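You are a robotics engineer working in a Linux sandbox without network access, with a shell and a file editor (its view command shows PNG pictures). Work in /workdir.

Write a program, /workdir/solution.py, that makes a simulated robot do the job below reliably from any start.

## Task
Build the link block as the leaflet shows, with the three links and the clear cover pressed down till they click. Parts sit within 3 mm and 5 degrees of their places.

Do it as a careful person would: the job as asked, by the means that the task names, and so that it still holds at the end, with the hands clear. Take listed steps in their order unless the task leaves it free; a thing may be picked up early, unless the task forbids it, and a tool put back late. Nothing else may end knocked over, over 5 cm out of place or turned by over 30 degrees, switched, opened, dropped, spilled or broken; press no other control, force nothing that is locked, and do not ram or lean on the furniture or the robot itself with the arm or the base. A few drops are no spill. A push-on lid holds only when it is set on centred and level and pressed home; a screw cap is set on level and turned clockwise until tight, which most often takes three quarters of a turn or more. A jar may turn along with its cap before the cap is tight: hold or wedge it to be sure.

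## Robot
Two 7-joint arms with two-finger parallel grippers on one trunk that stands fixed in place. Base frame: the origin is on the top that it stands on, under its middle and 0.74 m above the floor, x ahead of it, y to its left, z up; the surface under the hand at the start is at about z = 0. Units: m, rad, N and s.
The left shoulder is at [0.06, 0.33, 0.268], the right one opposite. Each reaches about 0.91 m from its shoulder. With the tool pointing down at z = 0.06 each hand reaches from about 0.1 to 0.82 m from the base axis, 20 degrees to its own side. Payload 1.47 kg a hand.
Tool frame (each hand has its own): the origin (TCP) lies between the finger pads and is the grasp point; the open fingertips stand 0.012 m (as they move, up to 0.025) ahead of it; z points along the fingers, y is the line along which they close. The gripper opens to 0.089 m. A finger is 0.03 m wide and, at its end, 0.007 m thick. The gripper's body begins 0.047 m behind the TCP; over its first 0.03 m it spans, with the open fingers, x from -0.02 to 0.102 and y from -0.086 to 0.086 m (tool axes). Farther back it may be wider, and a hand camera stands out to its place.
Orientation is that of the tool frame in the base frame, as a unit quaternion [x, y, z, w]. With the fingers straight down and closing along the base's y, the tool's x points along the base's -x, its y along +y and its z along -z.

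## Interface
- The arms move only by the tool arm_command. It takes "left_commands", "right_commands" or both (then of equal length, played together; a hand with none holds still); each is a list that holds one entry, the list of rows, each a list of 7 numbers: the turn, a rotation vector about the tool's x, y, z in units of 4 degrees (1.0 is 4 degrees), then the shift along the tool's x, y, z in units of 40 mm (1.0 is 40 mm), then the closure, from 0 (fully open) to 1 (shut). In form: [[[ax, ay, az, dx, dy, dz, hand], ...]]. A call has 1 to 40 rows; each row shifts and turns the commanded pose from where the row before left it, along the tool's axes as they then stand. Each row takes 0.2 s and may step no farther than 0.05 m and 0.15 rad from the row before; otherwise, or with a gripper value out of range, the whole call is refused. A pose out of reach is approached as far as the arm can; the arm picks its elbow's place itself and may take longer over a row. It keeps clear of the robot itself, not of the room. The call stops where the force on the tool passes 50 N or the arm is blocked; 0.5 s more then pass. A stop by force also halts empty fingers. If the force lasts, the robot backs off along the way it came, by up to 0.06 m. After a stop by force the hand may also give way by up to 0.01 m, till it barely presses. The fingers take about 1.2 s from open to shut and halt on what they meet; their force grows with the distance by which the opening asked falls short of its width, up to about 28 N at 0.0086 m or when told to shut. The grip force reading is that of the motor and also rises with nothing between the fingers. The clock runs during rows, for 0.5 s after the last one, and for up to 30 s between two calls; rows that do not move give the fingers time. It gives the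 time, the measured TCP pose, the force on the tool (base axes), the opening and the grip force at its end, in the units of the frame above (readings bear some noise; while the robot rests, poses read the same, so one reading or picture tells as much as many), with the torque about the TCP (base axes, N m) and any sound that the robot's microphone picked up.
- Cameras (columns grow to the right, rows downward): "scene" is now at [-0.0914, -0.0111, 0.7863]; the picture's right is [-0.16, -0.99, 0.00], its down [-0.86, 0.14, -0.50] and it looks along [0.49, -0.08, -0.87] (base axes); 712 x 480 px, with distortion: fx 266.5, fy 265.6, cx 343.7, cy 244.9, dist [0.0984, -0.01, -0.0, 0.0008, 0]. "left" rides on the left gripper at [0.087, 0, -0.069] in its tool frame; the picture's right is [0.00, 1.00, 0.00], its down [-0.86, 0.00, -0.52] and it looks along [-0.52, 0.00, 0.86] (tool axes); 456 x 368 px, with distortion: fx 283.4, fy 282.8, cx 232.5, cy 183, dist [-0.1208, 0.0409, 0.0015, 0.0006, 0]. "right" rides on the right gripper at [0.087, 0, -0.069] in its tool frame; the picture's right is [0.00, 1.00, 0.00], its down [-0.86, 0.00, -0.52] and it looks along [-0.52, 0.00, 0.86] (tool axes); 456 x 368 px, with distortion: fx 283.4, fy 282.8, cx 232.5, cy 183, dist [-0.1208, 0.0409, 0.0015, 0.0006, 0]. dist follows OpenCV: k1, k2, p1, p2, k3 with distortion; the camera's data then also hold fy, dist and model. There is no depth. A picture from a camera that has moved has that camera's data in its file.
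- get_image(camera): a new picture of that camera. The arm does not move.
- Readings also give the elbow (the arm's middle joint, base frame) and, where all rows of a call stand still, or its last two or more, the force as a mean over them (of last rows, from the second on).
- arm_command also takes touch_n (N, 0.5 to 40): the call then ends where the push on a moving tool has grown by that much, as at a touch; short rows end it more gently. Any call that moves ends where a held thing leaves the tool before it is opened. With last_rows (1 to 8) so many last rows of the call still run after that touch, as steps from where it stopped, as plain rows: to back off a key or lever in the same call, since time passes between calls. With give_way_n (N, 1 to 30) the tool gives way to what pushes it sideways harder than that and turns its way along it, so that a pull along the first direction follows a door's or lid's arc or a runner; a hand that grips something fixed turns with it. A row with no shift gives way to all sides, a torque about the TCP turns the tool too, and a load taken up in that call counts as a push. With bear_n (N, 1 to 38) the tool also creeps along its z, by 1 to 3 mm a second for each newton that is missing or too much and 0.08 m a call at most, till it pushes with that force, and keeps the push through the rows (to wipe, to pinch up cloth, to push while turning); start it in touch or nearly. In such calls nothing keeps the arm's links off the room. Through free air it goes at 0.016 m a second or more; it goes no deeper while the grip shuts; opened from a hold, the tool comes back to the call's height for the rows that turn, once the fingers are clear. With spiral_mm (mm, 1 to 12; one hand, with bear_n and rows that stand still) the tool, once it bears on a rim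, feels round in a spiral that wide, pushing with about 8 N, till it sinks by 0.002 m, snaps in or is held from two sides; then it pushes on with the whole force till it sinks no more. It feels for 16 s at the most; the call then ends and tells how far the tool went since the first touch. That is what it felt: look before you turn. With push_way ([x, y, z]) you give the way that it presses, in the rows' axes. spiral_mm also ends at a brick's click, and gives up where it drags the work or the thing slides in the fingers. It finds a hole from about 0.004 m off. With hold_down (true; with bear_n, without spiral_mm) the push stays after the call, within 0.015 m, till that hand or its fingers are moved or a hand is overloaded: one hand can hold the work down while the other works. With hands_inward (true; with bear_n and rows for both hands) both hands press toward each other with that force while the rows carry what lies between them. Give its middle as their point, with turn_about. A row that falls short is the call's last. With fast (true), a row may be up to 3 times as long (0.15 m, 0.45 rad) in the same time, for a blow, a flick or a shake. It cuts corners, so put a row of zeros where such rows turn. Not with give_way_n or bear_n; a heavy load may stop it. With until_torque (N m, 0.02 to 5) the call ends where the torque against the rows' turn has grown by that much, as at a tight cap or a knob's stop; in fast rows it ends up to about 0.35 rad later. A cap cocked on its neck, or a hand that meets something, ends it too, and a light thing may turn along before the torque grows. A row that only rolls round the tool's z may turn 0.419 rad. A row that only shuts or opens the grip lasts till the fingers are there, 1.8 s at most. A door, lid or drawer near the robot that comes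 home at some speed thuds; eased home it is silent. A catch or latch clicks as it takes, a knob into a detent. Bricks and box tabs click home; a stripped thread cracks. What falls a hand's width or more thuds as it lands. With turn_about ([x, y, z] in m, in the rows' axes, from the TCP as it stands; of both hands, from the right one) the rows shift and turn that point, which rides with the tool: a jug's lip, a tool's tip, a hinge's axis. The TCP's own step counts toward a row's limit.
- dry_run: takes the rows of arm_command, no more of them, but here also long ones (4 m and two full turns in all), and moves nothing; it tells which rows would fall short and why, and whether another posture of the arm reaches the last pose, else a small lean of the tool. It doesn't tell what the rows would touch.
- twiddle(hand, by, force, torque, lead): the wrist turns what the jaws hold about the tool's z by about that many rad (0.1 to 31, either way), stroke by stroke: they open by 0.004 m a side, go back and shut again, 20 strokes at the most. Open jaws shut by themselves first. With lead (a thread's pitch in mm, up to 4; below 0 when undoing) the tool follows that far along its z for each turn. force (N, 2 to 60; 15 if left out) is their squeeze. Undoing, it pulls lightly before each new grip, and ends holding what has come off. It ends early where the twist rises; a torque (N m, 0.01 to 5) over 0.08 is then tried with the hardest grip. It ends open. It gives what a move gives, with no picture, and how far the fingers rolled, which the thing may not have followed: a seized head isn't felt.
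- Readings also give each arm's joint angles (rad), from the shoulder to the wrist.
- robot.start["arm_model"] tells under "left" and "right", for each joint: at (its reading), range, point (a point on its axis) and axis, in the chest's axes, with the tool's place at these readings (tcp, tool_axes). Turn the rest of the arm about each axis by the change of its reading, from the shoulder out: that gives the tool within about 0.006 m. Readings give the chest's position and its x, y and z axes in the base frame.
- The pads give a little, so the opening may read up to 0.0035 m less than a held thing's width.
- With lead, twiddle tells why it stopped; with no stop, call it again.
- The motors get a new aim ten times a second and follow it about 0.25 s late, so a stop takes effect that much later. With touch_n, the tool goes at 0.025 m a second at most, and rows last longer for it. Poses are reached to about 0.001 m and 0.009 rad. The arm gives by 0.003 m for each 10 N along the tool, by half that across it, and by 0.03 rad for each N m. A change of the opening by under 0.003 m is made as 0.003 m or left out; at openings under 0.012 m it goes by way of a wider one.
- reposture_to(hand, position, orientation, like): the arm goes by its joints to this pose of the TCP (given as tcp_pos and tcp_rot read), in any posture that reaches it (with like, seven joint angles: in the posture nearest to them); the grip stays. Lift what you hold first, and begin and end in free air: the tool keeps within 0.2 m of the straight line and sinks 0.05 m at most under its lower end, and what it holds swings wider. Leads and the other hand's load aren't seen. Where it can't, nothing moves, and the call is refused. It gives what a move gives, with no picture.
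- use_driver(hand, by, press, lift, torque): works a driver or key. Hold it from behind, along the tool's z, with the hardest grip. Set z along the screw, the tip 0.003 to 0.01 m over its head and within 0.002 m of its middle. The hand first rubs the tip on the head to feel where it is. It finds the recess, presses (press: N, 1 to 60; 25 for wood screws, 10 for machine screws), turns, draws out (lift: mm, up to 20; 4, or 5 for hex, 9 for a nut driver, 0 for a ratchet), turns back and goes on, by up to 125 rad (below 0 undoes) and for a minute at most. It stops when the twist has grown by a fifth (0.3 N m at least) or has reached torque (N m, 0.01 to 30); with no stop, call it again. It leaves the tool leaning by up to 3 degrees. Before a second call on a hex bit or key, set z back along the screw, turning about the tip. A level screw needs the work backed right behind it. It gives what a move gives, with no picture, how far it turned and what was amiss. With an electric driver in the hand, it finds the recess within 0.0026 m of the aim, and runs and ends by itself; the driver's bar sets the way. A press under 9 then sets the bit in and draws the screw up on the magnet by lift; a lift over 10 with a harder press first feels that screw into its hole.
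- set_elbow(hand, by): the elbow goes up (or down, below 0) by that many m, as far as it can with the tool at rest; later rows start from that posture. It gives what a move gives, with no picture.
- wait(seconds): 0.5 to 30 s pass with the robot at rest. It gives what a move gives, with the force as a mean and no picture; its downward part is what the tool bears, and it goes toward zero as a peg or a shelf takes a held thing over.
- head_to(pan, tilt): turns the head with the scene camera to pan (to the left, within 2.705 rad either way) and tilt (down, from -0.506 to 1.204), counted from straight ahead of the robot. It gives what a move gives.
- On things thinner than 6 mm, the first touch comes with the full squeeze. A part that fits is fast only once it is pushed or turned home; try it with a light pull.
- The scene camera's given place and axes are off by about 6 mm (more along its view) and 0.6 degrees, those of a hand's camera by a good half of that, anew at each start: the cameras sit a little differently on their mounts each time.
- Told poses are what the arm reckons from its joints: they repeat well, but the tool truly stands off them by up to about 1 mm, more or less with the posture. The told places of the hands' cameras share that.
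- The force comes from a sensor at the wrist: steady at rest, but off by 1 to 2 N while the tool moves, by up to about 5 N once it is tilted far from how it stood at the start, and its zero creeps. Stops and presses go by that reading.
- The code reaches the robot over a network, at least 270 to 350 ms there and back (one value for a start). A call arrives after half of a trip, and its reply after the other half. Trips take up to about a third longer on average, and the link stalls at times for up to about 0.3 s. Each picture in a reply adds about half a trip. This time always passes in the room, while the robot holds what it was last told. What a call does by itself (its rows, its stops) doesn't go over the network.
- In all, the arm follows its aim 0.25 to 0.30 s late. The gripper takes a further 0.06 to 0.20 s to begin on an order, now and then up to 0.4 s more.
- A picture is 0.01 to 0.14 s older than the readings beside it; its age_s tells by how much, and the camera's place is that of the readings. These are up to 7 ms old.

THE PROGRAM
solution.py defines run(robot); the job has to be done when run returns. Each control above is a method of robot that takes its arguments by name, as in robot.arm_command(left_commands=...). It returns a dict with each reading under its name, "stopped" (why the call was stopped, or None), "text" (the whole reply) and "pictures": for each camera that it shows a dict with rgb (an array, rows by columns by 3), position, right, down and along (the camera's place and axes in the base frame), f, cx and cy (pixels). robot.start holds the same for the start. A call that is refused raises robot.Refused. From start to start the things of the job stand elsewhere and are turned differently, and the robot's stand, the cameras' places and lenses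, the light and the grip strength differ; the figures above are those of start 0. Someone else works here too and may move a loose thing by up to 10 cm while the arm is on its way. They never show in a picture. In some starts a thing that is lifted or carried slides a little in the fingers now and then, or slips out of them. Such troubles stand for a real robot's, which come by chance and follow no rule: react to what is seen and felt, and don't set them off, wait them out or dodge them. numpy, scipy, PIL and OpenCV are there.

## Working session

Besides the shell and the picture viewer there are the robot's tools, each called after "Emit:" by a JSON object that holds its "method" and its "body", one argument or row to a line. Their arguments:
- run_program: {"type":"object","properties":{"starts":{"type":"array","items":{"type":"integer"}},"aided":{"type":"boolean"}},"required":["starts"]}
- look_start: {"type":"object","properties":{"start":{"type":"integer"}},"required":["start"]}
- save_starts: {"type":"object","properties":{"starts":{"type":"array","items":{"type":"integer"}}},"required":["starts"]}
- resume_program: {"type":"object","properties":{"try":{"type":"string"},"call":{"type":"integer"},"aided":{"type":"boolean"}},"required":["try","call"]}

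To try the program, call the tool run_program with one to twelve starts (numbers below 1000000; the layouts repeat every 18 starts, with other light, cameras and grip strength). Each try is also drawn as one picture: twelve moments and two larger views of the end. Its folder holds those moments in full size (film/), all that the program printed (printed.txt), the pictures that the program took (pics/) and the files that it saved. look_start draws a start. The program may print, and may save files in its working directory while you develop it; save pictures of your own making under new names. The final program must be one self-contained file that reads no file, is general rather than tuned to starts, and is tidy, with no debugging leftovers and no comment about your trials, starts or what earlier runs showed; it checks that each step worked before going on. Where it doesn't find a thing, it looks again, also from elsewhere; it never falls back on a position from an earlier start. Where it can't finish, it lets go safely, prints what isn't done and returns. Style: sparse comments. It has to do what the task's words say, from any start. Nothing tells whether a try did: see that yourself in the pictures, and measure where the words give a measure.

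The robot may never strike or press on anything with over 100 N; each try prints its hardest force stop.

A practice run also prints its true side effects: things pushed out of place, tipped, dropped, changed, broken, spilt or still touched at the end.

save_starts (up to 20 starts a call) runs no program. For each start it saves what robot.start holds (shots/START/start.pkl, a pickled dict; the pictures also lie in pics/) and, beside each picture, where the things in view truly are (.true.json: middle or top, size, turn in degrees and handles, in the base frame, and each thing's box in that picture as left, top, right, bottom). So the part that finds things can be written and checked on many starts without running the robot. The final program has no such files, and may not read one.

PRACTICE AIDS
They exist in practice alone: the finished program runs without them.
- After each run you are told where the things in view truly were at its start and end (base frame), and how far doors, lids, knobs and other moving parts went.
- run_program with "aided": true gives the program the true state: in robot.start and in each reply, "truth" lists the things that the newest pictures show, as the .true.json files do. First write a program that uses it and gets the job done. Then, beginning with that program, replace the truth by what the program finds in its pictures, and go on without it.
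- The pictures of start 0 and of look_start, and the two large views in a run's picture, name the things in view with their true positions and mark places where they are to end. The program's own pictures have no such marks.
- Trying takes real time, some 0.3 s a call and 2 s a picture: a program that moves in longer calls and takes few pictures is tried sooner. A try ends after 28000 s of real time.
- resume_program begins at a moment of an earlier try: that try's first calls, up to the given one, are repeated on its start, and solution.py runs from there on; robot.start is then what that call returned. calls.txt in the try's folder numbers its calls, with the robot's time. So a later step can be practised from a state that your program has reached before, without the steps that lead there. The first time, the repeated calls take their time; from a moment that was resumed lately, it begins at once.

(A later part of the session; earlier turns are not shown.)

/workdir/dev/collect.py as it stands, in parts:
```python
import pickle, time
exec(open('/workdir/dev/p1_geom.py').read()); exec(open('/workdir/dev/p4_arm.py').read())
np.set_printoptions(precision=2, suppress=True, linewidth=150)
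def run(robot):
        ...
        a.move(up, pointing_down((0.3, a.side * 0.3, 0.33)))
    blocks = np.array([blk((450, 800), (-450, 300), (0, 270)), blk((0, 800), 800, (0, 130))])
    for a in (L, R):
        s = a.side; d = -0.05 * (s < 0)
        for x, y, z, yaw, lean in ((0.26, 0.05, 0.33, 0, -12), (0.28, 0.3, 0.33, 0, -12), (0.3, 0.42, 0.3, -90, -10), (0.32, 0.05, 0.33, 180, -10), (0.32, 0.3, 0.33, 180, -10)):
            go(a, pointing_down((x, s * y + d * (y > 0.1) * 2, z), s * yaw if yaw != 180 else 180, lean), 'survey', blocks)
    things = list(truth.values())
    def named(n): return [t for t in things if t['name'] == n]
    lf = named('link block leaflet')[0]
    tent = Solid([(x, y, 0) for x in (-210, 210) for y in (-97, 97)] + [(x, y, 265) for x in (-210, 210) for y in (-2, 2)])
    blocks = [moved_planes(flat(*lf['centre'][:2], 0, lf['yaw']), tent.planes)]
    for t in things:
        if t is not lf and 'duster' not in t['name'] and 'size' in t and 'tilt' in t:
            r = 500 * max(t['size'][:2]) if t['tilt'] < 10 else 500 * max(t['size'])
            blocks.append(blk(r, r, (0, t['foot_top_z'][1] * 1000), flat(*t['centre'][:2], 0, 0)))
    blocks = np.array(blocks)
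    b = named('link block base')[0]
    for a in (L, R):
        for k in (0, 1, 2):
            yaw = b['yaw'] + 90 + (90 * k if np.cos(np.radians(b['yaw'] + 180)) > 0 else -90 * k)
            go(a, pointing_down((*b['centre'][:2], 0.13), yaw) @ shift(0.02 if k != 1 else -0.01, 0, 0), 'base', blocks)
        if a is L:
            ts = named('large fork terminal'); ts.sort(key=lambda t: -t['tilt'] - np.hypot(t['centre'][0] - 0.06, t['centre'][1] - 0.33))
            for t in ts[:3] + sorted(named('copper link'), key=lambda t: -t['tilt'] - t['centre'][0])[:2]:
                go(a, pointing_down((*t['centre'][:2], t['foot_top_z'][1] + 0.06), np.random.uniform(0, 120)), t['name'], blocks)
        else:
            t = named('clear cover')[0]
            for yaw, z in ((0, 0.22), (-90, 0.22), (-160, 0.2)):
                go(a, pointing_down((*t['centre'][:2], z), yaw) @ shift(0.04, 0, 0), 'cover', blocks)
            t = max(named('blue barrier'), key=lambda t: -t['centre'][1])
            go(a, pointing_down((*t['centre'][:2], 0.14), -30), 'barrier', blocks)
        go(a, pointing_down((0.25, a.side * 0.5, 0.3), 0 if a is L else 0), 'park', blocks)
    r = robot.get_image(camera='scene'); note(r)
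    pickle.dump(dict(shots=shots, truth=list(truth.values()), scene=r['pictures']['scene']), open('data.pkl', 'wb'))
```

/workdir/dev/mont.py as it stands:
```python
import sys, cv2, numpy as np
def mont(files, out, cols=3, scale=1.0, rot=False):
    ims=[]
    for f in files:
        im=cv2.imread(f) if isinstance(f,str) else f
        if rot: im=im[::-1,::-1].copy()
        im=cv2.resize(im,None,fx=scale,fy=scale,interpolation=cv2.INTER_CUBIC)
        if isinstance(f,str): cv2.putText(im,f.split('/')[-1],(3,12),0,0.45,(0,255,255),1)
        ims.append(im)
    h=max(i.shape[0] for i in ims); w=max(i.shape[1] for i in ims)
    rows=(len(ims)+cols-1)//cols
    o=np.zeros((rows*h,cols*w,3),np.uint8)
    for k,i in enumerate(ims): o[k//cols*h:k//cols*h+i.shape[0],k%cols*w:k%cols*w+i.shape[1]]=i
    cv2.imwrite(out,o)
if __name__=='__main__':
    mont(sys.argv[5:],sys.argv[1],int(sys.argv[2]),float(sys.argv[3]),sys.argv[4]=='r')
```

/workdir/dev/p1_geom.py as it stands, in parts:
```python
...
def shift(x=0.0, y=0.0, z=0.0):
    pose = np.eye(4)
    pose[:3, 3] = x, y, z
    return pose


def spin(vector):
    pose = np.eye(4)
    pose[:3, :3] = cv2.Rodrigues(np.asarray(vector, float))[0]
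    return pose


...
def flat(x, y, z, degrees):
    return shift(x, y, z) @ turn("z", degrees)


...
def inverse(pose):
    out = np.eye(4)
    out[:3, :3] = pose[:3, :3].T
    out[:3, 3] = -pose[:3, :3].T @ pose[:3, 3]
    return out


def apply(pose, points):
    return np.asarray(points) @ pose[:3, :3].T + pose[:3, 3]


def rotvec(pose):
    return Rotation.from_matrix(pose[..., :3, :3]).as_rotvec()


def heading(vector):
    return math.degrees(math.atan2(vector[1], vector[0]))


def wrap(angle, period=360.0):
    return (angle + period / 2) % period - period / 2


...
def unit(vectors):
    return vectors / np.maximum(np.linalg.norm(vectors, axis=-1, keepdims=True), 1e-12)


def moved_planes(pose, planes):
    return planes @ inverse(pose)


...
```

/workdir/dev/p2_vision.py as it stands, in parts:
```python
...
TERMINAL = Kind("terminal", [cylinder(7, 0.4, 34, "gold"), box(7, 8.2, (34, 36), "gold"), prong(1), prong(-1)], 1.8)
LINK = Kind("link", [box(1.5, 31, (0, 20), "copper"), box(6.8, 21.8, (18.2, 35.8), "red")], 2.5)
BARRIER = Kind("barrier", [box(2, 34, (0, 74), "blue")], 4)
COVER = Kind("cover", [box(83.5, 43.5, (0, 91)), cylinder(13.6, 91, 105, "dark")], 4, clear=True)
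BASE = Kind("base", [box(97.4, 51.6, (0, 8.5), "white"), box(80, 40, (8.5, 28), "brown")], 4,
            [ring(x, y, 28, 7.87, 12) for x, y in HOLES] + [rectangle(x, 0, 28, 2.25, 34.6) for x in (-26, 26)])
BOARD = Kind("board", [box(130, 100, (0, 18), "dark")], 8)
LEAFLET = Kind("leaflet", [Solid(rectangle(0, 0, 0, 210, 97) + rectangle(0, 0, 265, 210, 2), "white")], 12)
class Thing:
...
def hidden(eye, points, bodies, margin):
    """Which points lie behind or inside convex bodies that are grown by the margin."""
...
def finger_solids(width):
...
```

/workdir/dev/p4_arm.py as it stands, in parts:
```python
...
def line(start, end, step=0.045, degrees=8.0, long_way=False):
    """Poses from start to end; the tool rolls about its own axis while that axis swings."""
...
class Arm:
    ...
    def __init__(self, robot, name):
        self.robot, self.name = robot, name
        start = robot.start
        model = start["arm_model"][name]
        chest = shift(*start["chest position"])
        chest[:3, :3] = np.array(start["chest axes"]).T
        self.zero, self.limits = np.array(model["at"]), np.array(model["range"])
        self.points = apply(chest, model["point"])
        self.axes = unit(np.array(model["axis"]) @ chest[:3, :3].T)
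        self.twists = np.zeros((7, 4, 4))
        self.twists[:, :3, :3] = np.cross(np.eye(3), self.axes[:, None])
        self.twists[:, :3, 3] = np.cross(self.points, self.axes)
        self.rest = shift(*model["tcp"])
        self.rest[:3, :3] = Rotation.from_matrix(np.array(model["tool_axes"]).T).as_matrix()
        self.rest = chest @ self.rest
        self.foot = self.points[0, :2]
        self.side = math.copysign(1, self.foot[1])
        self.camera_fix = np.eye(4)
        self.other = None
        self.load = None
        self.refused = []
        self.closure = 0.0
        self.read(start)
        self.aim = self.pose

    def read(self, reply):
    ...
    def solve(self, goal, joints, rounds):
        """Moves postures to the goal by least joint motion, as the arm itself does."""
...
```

View /workdir/tmp/v.png

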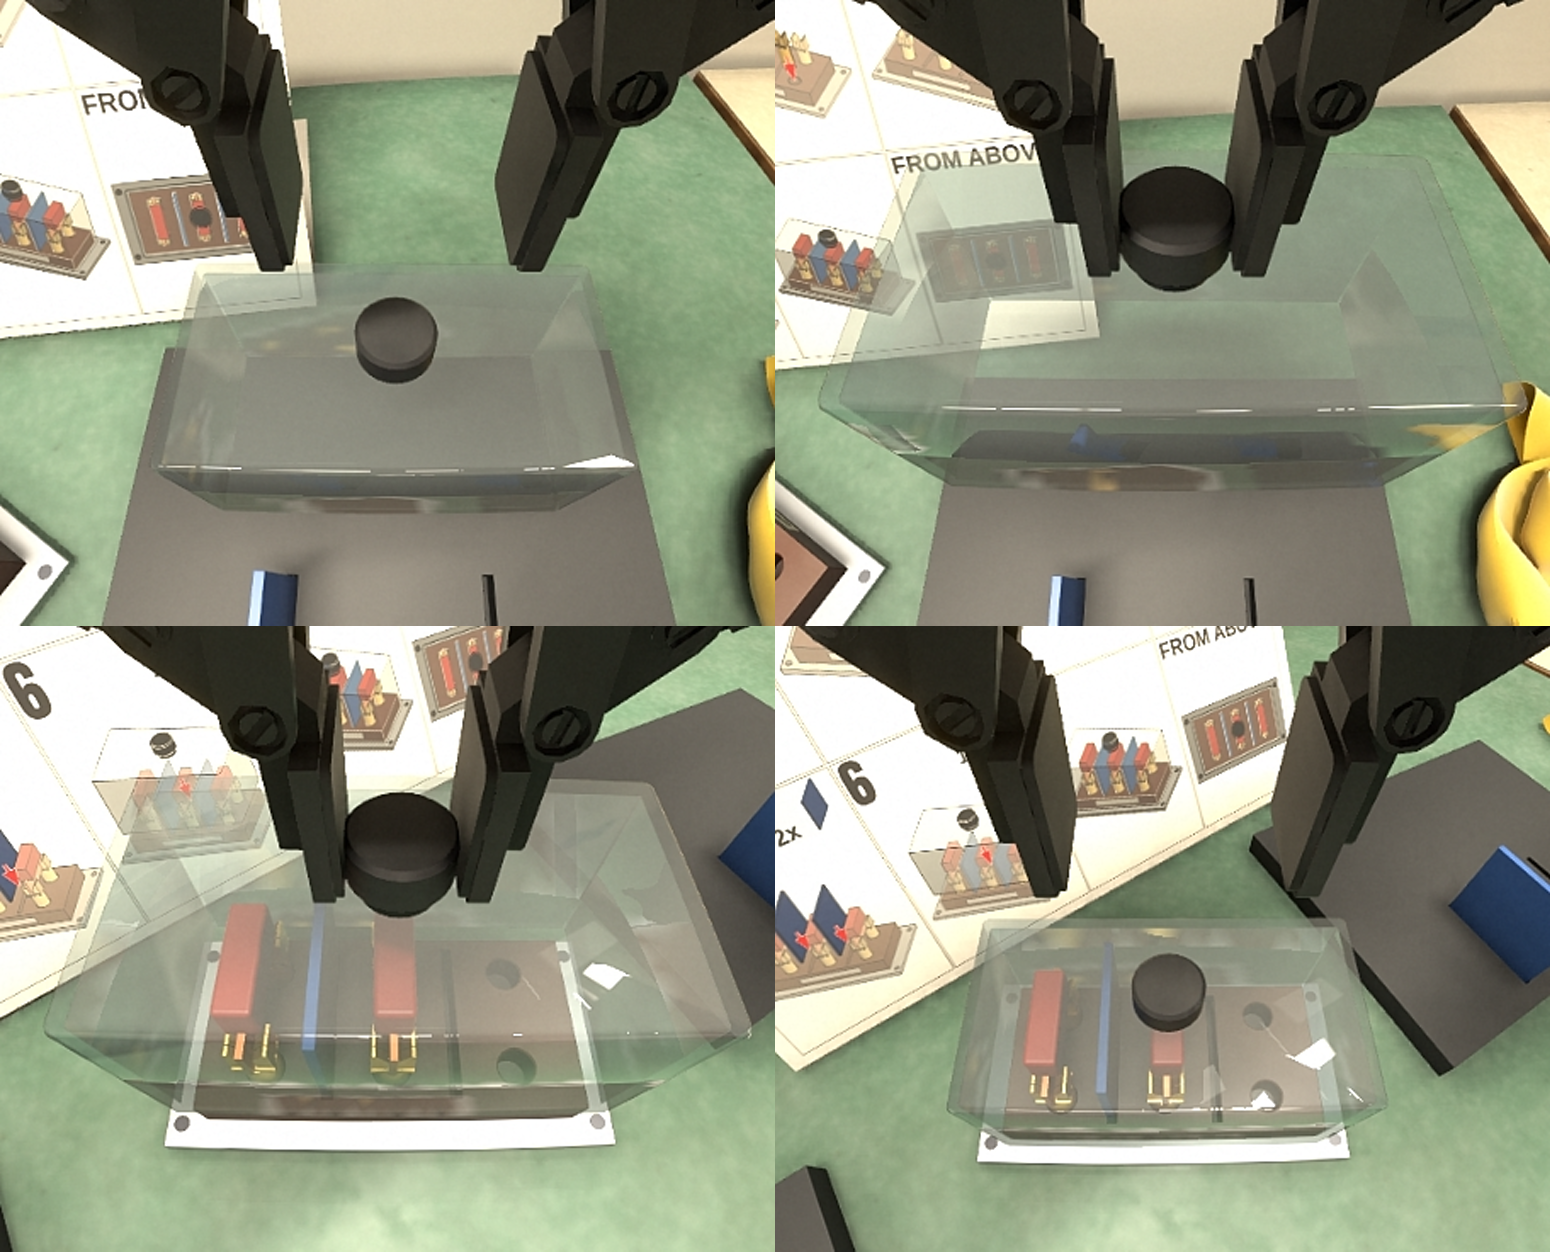

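```bash
cd /workdir; cat >> dev/p2_vision.py <<'E'


def sample(image, pixels):
    pixels = pixels.astype(np.float32)
    return cv2.remap(image, pixels[..., 0], pixels[..., 1], cv2.INTER_LINEAR)


class View:
    """One picture of a hand's camera."""

    def __init__(self, picture, arm):
        self.arm, self.tool = arm, arm.pose
        self.told = shift(*picture["position"])
        self.told[:3, :3] = Rotation.from_matrix(
            np.array([picture[axis] for axis in ("right", "down", "along")]).T).as_matrix()
        self.focal = np.array([picture["f"], picture.get("fy", picture["f"])])
        self.centre = np.array([picture["cx"], picture["cy"]])
        self.distortion = [*picture.get("dist", ()), 0, 0, 0, 0, 0][:5]
        self.rgb = cv2.GaussianBlur(np.asarray(picture["rgb"], np.float32), (0, 0), 0.6)
        self.size = np.array(self.rgb.shape[1::-1])
        self.fingers = [moved_planes(arm.pose, solid.planes) for solid in finger_solids(arm.width)]

    @property
    def pose(self):
        return self.told @ self.arm.camera_fix

    def project(self, points):
        local = apply(inverse(self.pose), points)
        depth = np.maximum(local[..., 2], 1e-6)
        x, y = local[..., 0] / depth, local[..., 1] / depth
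        k1, k2, p1, p2, k3 = self.distortion
        r2 = np.minimum(x * x + y * y, 2.0)
        scale = 1 + r2 * (k1 + r2 * (k2 + r2 * k3))
        bent = np.stack([x * scale + 2 * p1 * x * y + p2 * (r2 + 2 * x * x),
                         y * scale + p1 * (r2 + 2 * y * y) + 2 * p2 * x * y], -1)
        return np.where(r2[..., None] < 2, bent * self.focal + self.centre, -999.0)

    def inside(self, pixels, border=0):
        return ((pixels > border) & (pixels < self.size - 1 - border)).all(-1)

    def edges(self, thing, bodies, reach):
        """Points on the thing's visible edges, their pixel rates, and the picture's edges across each."""
        kind, eye = thing.kind, self.pose[:3, 3]
        sight = unit(apply(inverse(thing.pose), eye) - kind.points)
        first, second = (kind.first * sight).sum(1), (kind.second * sight).sum(1)
        facing = np.minimum(first, second) > 0.12
        if kind.clear:
            facing |= (np.maximum(first, second) < -0.12) & (kind.points[:, 2] < 0.09)
        use = np.flatnonzero((first * second < 0) | kind.sharp & facing)
        points = apply(thing.pose, kind.points[use])
        pixels = self.project(points)
        keep = self.inside(pixels, reach + 2)
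        keep[keep] = ~(hidden(eye, points[keep], thing.bodies(), -0.2 * MM)
                       | hidden(eye, points[keep], bodies, MM) | hidden(eye, points[keep], self.fingers, 1.5 * MM))
        points, pixels, use = points[keep], pixels[keep], use[keep]
        steps = np.arange(-reach - 1, reach + 1.1, 0.5)
        if not len(points):
            return points, points, *np.zeros((2, 0, len(steps) - 4))
        rates = (self.project(points[:, None] + 1e-5 * np.eye(3)) - pixels[:, None]) / 1e-5
        along = unit(np.einsum("nij,ni->nj", rates, kind.tangents[use] @ thing.pose[:3, :3].T))
        across = along[:, ::-1] * (1, -1)
        rays = pixels[:, None] + steps[:, None] * across[:, None]
        profile = sum(sample(self.rgb, rays + side * along[:, None]) for side in (-1.2, 0, 1.2)) / 3
        slope = np.linalg.norm(profile[:, 2:] - profile[:, :-2], axis=2)
        before, middle, after = slope[:, :-2], slope[:, 1:-1], slope[:, 2:]
        peak = (middle > before) & (middle >= after)
        offsets = steps[2:-2] + 0.25 * (before - after) / np.where(peak, before + after - 2 * middle, np.inf)
        faint = (1.5 + 0.012 * profile[:, 2:-2].mean(2)) * (1 if kind.clear else 2.5)
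        strength = peak * middle ** 2 / (middle ** 2 + faint ** 2) * np.sqrt(middle / (middle.max(1, keepdims=True) + 1e-6))
        return points, np.einsum("nij,nj->ni", rates, across), offsets, strength


def bodies_near(thing, things):
    return [planes for other in things if other is not thing
            and np.linalg.norm(other.middle - thing.middle) < other.kind.radius + thing.kind.radius + 0.1
            for planes in other.bodies()]


def support(thing, views, others=()):
    """The share of the thing's edge points that meet an edge in the pictures, and their number."""
    bodies = bodies_near(thing, others)
    found = [view.edges(thing, bodies, 2) for view in views]
    hits = np.concatenate([(strength * np.exp(-0.5 * (offsets / 0.8) ** 2)).max(1, initial=0)
                           for *_, offsets, strength in found])
    return hits.sum() / (len(hits) + 1), len(hits)


def refine(things, views, spread, reaches=(4, 2, 1.5), others=(), axes=np.eye(3), lens=None):
    """Fits things to the pictures' edges. Spread (mm, degrees) tells how far each may move along and about the axes;
    lens tells the same for the views' camera."""
    spreads = np.array([spread] * len(things) + [lens or [0] * 6], float) * np.repeat([MM, math.pi / 180], 3)
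    free = np.flatnonzero(spreads)
    stiffness = np.diag(spreads.ravel()[free] ** -2.0)
    total = np.zeros(len(free))
    for reach in reaches:
        rows, offsets, strengths = [], [], []
        for index, thing in enumerate(things):
            bodies = bodies_near(thing, [*things, *others])
            for view in views:
                points, rates, offset, strength = view.edges(thing, bodies, math.ceil(reach + 1))
                row = np.zeros((len(points), *spreads.shape))
                row[:, index] = np.hstack([rates @ axes, np.cross(points - thing.middle, rates) @ axes])
                camera = view.pose
                row[:, -1] = -np.hstack([rates @ camera[:3, :3], np.cross(points - camera[:3, 3], rates) @ camera[:3, :3]])
                rows.append(row.reshape(len(points), spreads.size)[:, free])
                offsets.append(offset)
                strengths.append(strength)
        rows, offsets, strengths = np.vstack(rows), np.vstack(offsets), np.vstack(strengths)
        step = np.zeros(len(free))
        for width in np.geomspace(0.7, 0.35, 10) * reach:
            weights = strengths * np.exp(-0.5 * ((offsets - (rows @ step)[:, None]) / width) ** 2)
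            weights /= weights.sum(1, keepdims=True) + 0.15
            normal = rows.T @ (rows * weights.sum(1)[:, None]) / 4 + stiffness
            step = np.linalg.solve(normal, rows.T @ (weights * offsets).sum(1) / 4 - stiffness @ total)
        total += step
        steps = np.zeros(spreads.shape)
        steps.flat[free] = step
        for thing, move in zip(things, steps):
            middle = thing.middle
            thing.pose = shift(*middle + axes @ move[:3]) @ spin(axes @ move[3:]) @ shift(*-middle) @ thing.pose
        if lens:
            views[0].arm.camera_fix = views[0].arm.camera_fix @ shift(*steps[-1, :3]) @ spin(steps[-1, 3:])
E
cat > dev/off.py <<'E'
import pickle, glob, time, sys, os
sys.path.insert(0,'/workdir/dev')
from mont import mont
for _f in ('p1_geom','p2_vision','p3_find','p4_arm'):
    if os.path.exists(f'/workdir/dev/{_f}.py'): exec(compile(open(f'/workdir/dev/{_f}.py').read(),_f,'exec'))
np.set_printoptions(precision=1, suppress=True, linewidth=170)
class FakeArm:
    def __init__(s,name):
        s.name=name; s.camera_fix=np.eye(4); s.foot=np.array([0.06,0.33 if name=='left' else -0.33])
def told_tool(p):
    T=shift(*p['position']); T[:3,:3]=Rotation.from_matrix(np.array([p[a] for a in('right','down','along')]).T).as_matrix()
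    return T@inverse(CAMERA_MOUNT)
def load(f):
    d=pickle.load(open(f,'rb')); arms={n:FakeArm(n) for n in('left','right')}; V=[]
    arms['left'].other,arms['right'].other=arms['right'],arms['left']
    for s in d['shots']:
        a=arms[s['hand']]; a.pose=told_tool(s['pic']); a.width=s['width']
        v=View(s['pic'],a); v.tag=s['tag']; v.raw=s['pic']['rgb']; V.append(v)
    T=[]
    for t in d.get('truth',[]):
        if not any(t['name']==u['name'] and np.linalg.norm(np.subtract(t['centre'],u['centre']))<0.005 for u in T): T.append(t)
    return V,arms,T
KINDS={'link block base':BASE,'black parts board':BOARD,'large fork terminal':TERMINAL,'copper link':LINK,'blue barrier':BARRIER,'clear cover':COVER,'link block leaflet':LEAFLET}
def true_things(T):
    out=[]
    for t in T:
        k=KINDS.get(t['name'])
        if k:
            th=Thing(k,flat(*t['centre'],t['yaw'])@shift(*-k.middle)); th.tilt=t['tilt']; th.t=t; out.append(th)
    return out
def draw(v,things,z=2,crop=None,hits=False):
    im=cv2.resize(v.raw[...,::-1],None,fx=z,fy=z,interpolation=cv2.INTER_CUBIC)
    for t in things:
        p,r,o,s=v.edges(t,bodies_near(t,things),2)
        if not len(p): continue
        h=(s*np.exp(-.5*(o/.8)**2)).max(1)
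        for (x,y),g in zip(v.project(p),h):
            cv2.circle(im,(int((x+.5)*z*8-4),int((y+.5)*z*8-4)),7,(255,255,0) if g>.4 else (255,0,255),-1,cv2.LINE_AA,3)
    if crop is not None:
        c,r=crop; x,y=(v.project(np.array(c))*z).astype(int); r=int(r*z)
        im=cv2.copyMakeBorder(im,r,r,r,r,0)[max(0,y):max(0,y)+2*r,max(0,x):max(0,x)+2*r]
        if im.shape[:2]!=(2*r,2*r): im=np.zeros((2*r,2*r,3),np.uint8)
    return im[::-1,::-1].copy()
FILES=sorted(glob.glob('/workdir/runs/007*/data.pkl')+glob.glob('/workdir/runs/013*/data.pkl'))
def fixstr(F): return f'{F[:3,3]*1000} {np.round(np.degrees(rotvec(F)),2).tolist()}'
E
cat > /tmp/a.py <<'E'
exec(open('/workdir/dev/off.py').read())
out={}
for f in FILES:
    V,arms,T=load(f); t0=time.time()
    for n,a in arms.items():
        th=[t for t in true_things(T) if t.kind in(BASE,BOARD)]
        vs=[v for v in V if v.arm is a and v.tag in('survey','base')]
        lf=[t for t in true_things(T) if t.kind is LEAFLET]
        refine(th,[v for v in vs if v.tag=='survey'],(10,10,0,0,0,3),(10,6,3),lf,lens=(4,4,8,.5,.5,.5))
        refine(th,vs,(10,10,0,0,0,3),(6,3,2,1.5),lf,lens=(4,4,8,.5,.5,.5))
        b=[t for t in th if t.kind is BASE][0]
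        per=[]
        for v in vs:
            if v.tag=='base':
                c=Thing(BASE,b.pose); refine([c],[v],(5,5,0,0,0,3),(3,2,1.5)); per.append((c.middle-b.middle)[:2]*1000)
        print(f[-16:-9],n[0],fixstr(a.camera_fix),'base',(b.middle-b.t['centre'])*1000,'%.2f'%(wrap(heading(b.pose[:3,0])-b.t['yaw'])),'sup %.2f %d'%support(b,vs),'per',np.round(np.array(per).ravel(),1))
    out[f]={n:a.camera_fix for n,a in arms.items()}
print(time.time()-t0)
pickle.dump(out,open('/workdir/dev/fixes.pkl','wb'))
mont([draw(v,th,1.5) for v in vs[:1]+vs[2:3]+vs[5:7]],'/workdir/tmp/v.png',2)
E
python /tmp/a.py
```

```text
start18 l [-0.2  2.6 -3. ] [-0.09, 0.05, 0.19] base [0.5 0.9 0. ] 0.46 sup 0.81 2427 per [-0.  -0.   0.  -0.1 -0.  -0.1]
start18 r [ 3.1 -2.3 -3.9] [-0.04, -0.16, -0.58] base [1.2 0.1 0. ] 0.49 sup 0.75 3727 per [ 0.  -0.3 -0.1 -0.1 -0.2 -0.2]
start21 l [-1.2  0.4  3.8] [-0.22, 0.27, -0.03] base [-0.7  0.   0. ] -0.31 sup 0.77 2732 per [ 0.   0.2  0.4  0.2  0.  -0. ]
start21 r [-2.2 -1.3  5.4] [0.02, -0.03, -0.34] base [-0.5 -0.5  0. ] -0.44 sup 0.79 3239 per [ 0.   0.   0.3 -0.1 -0.1 -0.4]
start19 l [-0.3  2.  -6.5] [0.26, -0.07, 0.13] base [0.5 0.7 0. ] 0.25 sup 0.82 2346 per [ 0.1 -0.1 -0.2 -0.4 -0.1 -0. ]
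start19 r [-1.9  0.9 -2.4] [0.0, 0.53, -0.22] base [-1.   2.1  0. ] 0.35 sup 0.76 3801 per [ 0.3 -0.4 -0.3 -0.2  0.1 -0.1]
start20 l [  1.4   2.8 -10.2] [-0.18, -0.07, 0.24] base [0.7 0.2 0. ] 0.32 sup 0.79 3614 per [-0.1 -0.1 -0.   0.2  0.1 -0.1]
start20 r [ 2.8  2.5 -3.1] [0.17, 0.4, -0.02] base [-0.1 -0.   0. ] 0.29 sup 0.82 2370 per [ 0.1  0.  -0.2 -0.1 -0.   0.2]
start22 l [-0.2 -0.4  0.6] [0.06, 0.12, 0.04] base [ 1.2 -0.   0. ] -0.22 sup 0.80 3438 per [-0.1 -0.   0.1  0.1 -0.3  0. ]
start22 r [ 0.3  4.8 -4.9] [0.38, 0.2, -0.22] base [ 0.1 -0.8  0. ] -0.18 sup 0.80 2589 per [-0.1  0.  -0.1  0.  -0.1 -0.1]
start24 l [ -0.6   3.4 -10. ] [0.25, 0.22, -0.06] base [ 1.1 -0.5  0. ] 0.19 sup 0.82 3648 per [ 0.   0.   0.2  0.2 -0.2  0.1]
start24 r [0.8 3.7 0.6] [-0.12, 0.18, -0.05] base [-0.8 -0.7  0. ] 0.32 sup 0.81 2354 per [ 0.1 -0.  -0.1  0.   0.1 -0. ]
start25 l [-0.2 -3.8  9.6] [0.07, 0.29, -0.17] base [-0.7  0.1  0. ] -0.08 sup 0.83 3295 per [-0.1 -0.1 -0.  -0.   0.  -0. ]
start25 r [-0.6  2.6  2.1] [-0.1, 0.12, 0.3] base [1.2 0.3 0. ] -0.07 sup 0.81 2514 per [-0.2  0.1  0.1 -0.1  0.   0.1]
start27 l [-0.6  1.1 -1.4] [-0.21, 0.23, 0.2] base [-1.4  0.5  0. ] -0.32 sup 0.77 3271 per [ 0.3 -0.5  0.1 -0.1 -0.1 -0.2]
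start27 r [ 0.4  7.1 -1.8] [-0.11, 0.04, -0.11] base [ 0.  -0.9  0. ] -0.25 sup 0.80 2868 per [ 0.1  0.1 -0.   0.2  0.2 -0. ]
start28 l [-1.2 -0.2 -0.4] [0.18, -0.19, -0.17] base [0.1 0.3 0. ] 0.12 sup 0.75 3498 per [ 0.3  0.2 -0.4  0.5 -0.1 -0.1]
start28 r [-0.9  0.2 -7.8] [-0.04, 0.05, -0.11] base [-0.7 -0.3  0. ] 0.03 sup 0.81 2552 per [-0.1  0.  -0.   0.1 -0.   0.1]
start29 l [-2.3  1.1 -8. ] [-0.07, 0.25, 0.23] base [-0.1  0.8  0. ] 0.13 sup 0.83 3208 per [-0.   0.1  0.  -0.   0.1  0. ]
start29 r [-3.2  3.8 -9.3] [-0.24, 0.01, 0.46] base [ 0.9 -0.5  0. ] 0.25 sup 0.82 2758 per [-0.1  0.1  0.  -0.1  0.1  0.2]
start33 l [ 1.4  2.2 -0.4] [-0.01, -0.06, 0.23] base [1.3 0.  0. ] -0.21 sup 0.81 2716 per [-0.1  0.   0.   0.  -0.1 -0. ]
start33 r [ 2.4 -1.3 -3.4] [0.13, 0.08, 0.16] base [-0.5 -0.4  0. ] -0.22 sup 0.83 3287 per [-0.1 -0.1  0.  -0.  -0.1 -0.2]
start34 l [ 0.2 -0.8  1.2] [0.02, 0.09, 0.15] base [0.7 0.3 0. ] -0.52 sup 0.80 2464 per [ 0.1 -0.1 -0.3 -0.1  0.   0.1]
start34 r [ 1.4  0.4 -1.1] [0.04, -0.12, 0.11] base [-0.5  0.3  0. ] -0.38 sup 0.86 3279 per [ 0.   0.   0.  -0.1 -0.2  0. ]
0.3840796947479248
```

View /workdir/tmp/v.png

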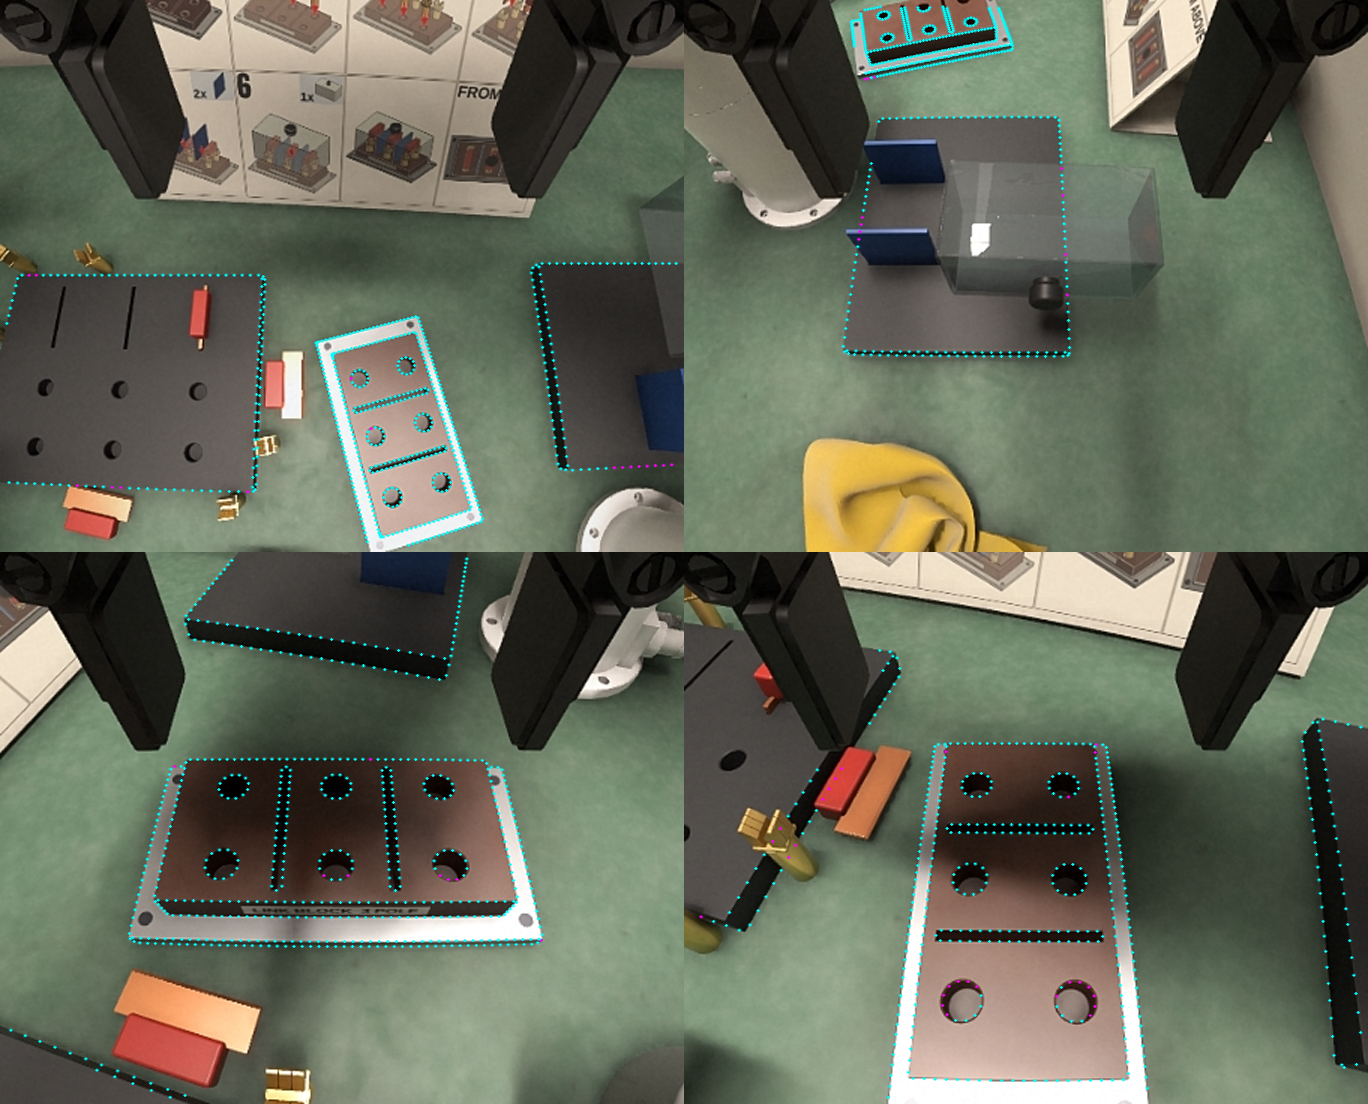

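```bash
cd /workdir; cat > /tmp/a.py <<'E'
exec(open('/workdir/dev/off.py').read())
fx=pickle.load(open('/workdir/dev/fixes.pkl','rb'))
S={}; mats=[]
for f in FILES:
    V,arms,T=load(f)
    for n,a in arms.items(): a.camera_fix=fx[f][n]
    th=[t for t in true_things(T) if t.tilt<5 and t.kind is not COVER]
    for t in true_things(T):
        if t.kind is LINK and 80<t.tilt<100:
            for sg in(1,-1):
                pass
    for v in V:
        l=np.log(v.rgb+8); u,w=l[...,0]-l[...,1],l[...,2]-l[...,1]
        g=(u<-0.12)&(w<-0.04)&(v.rgb[...,1]>50)
        mu,mw,mb=np.median(u[g]),np.median(w[g]),np.median(l[...,1][g]); mats.append((mu,mw,mb,g.mean()))
        feat=np.dstack([u-mu,w-mw,l.max(2)-mb]).astype(np.float32)
        S.setdefault('mat',[]).append(feat[g][::400])
        eye=v.pose[:3,3]
        for t in th:
            for s in t.kind.solids:
                if t.kind is BASE and s.colour=='white': continue
                rng=np.random.default_rng(0); c=s.corners; lo,hi=c.min(0),c.max(0)
                p=lo+(hi-lo)*rng.random((150,3)); p=p[(p@s.planes[:,:3].T+s.planes[:,3]).max(1)<-1.2*MM]
                if not len(p): continue
                P=apply(t.pose,p); px=v.project(P); k=v.inside(px,2)
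                ob=[b for o in th if o is not t for b in o.bodies()]+v.fingers+[moved_planes(t.pose,o.planes) for o in t.kind.solids if o.colour!=s.colour]
                k&=~hidden(eye,P,ob,2*MM)
                if k.any(): S.setdefault(s.colour if t.kind is not LEAFLET else 'paper',[]).append(sample(feat,px[k][None])[0])
mats=np.array(mats); print(np.round(np.percentile(mats,[1,10,50,90,99],axis=0),2).tolist())
S={k:np.vstack(v) for k,v in S.items()}; pickle.dump(S,open('/workdir/tmp/col.pkl','wb'))
col=dict(mat=(0,200,0),gold=(0,220,255),red=(0,0,255),copper=(0,120,255),blue=(255,80,0),brown=(60,80,140),dark=(130,130,130),paper=(255,255,255))
A=np.zeros((700,900,3),np.uint8); B=A.copy()
for k,x in S.items():
    print(k,len(x),np.round(np.percentile(x,[5,50,95],axis=0).T,2).tolist())
    x=x[np.random.permutation(len(x))[:3000]]
    for u,w,b in x:
        cv2.circle(A,(int(300+u*300),int(350-w*300)),1,col[k],-1); cv2.circle(B,(int(300+u*300),int(300-b*200)),1,col[k],-1)
for I,y0 in((A,350),(B,300)):
    for u in np.arange(-1,2.1,.5): cv2.line(I,(int(300+u*300),0),(int(300+u*300),700),(70,70,70))
    for k in range(-4,5): cv2.line(I,(0,y0+k*(150 if I is A else 100)),(900,y0+k*(150 if I is A else 100)),(70,70,70))
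cv2.imwrite('/workdir/tmp/v.png',np.hstack([A,B]))
E
python /tmp/a.py
```

```text
[[-0.22, -0.25, 4.6, 0.15], [-0.19, -0.22, 4.69, 0.25], [-0.16, -0.2, 4.85, 0.4], [-0.14, -0.14, 4.98, 0.52], [-0.13, -0.09, 5.09, 0.58]]
mat 48832 [[-0.03, 0.0, 0.04], [-0.02, 0.0, 0.03], [-0.45, -0.0, 0.24]]
gold 94197 [[0.19, 0.33, 0.49], [-0.6, -0.4, -0.08], [-0.73, -0.06, 0.46]]
red 12552 [[0.66, 1.04, 1.32], [-0.04, 0.06, 0.12], [-0.77, 0.23, 0.69]]
paper 1751 [[0.18, 0.22, 0.35], [0.03, 0.08, 0.13], [-0.27, 0.47, 0.71]]
dark 24955 [[0.13, 0.19, 0.22], [0.11, 0.15, 0.17], [-1.13, -0.44, -0.06]]
brown 17989 [[0.28, 0.42, 0.55], [-0.04, 0.06, 0.12], [-1.36, -0.09, 0.36]]
blue 6784 [[-0.27, -0.15, 0.08], [0.39, 0.58, 0.66], [-1.0, -0.54, 0.4]]
copper 100 [[0.21, 0.42, 0.62], [-0.39, -0.17, 0.1], [-0.75, -0.28, 0.57]]
```

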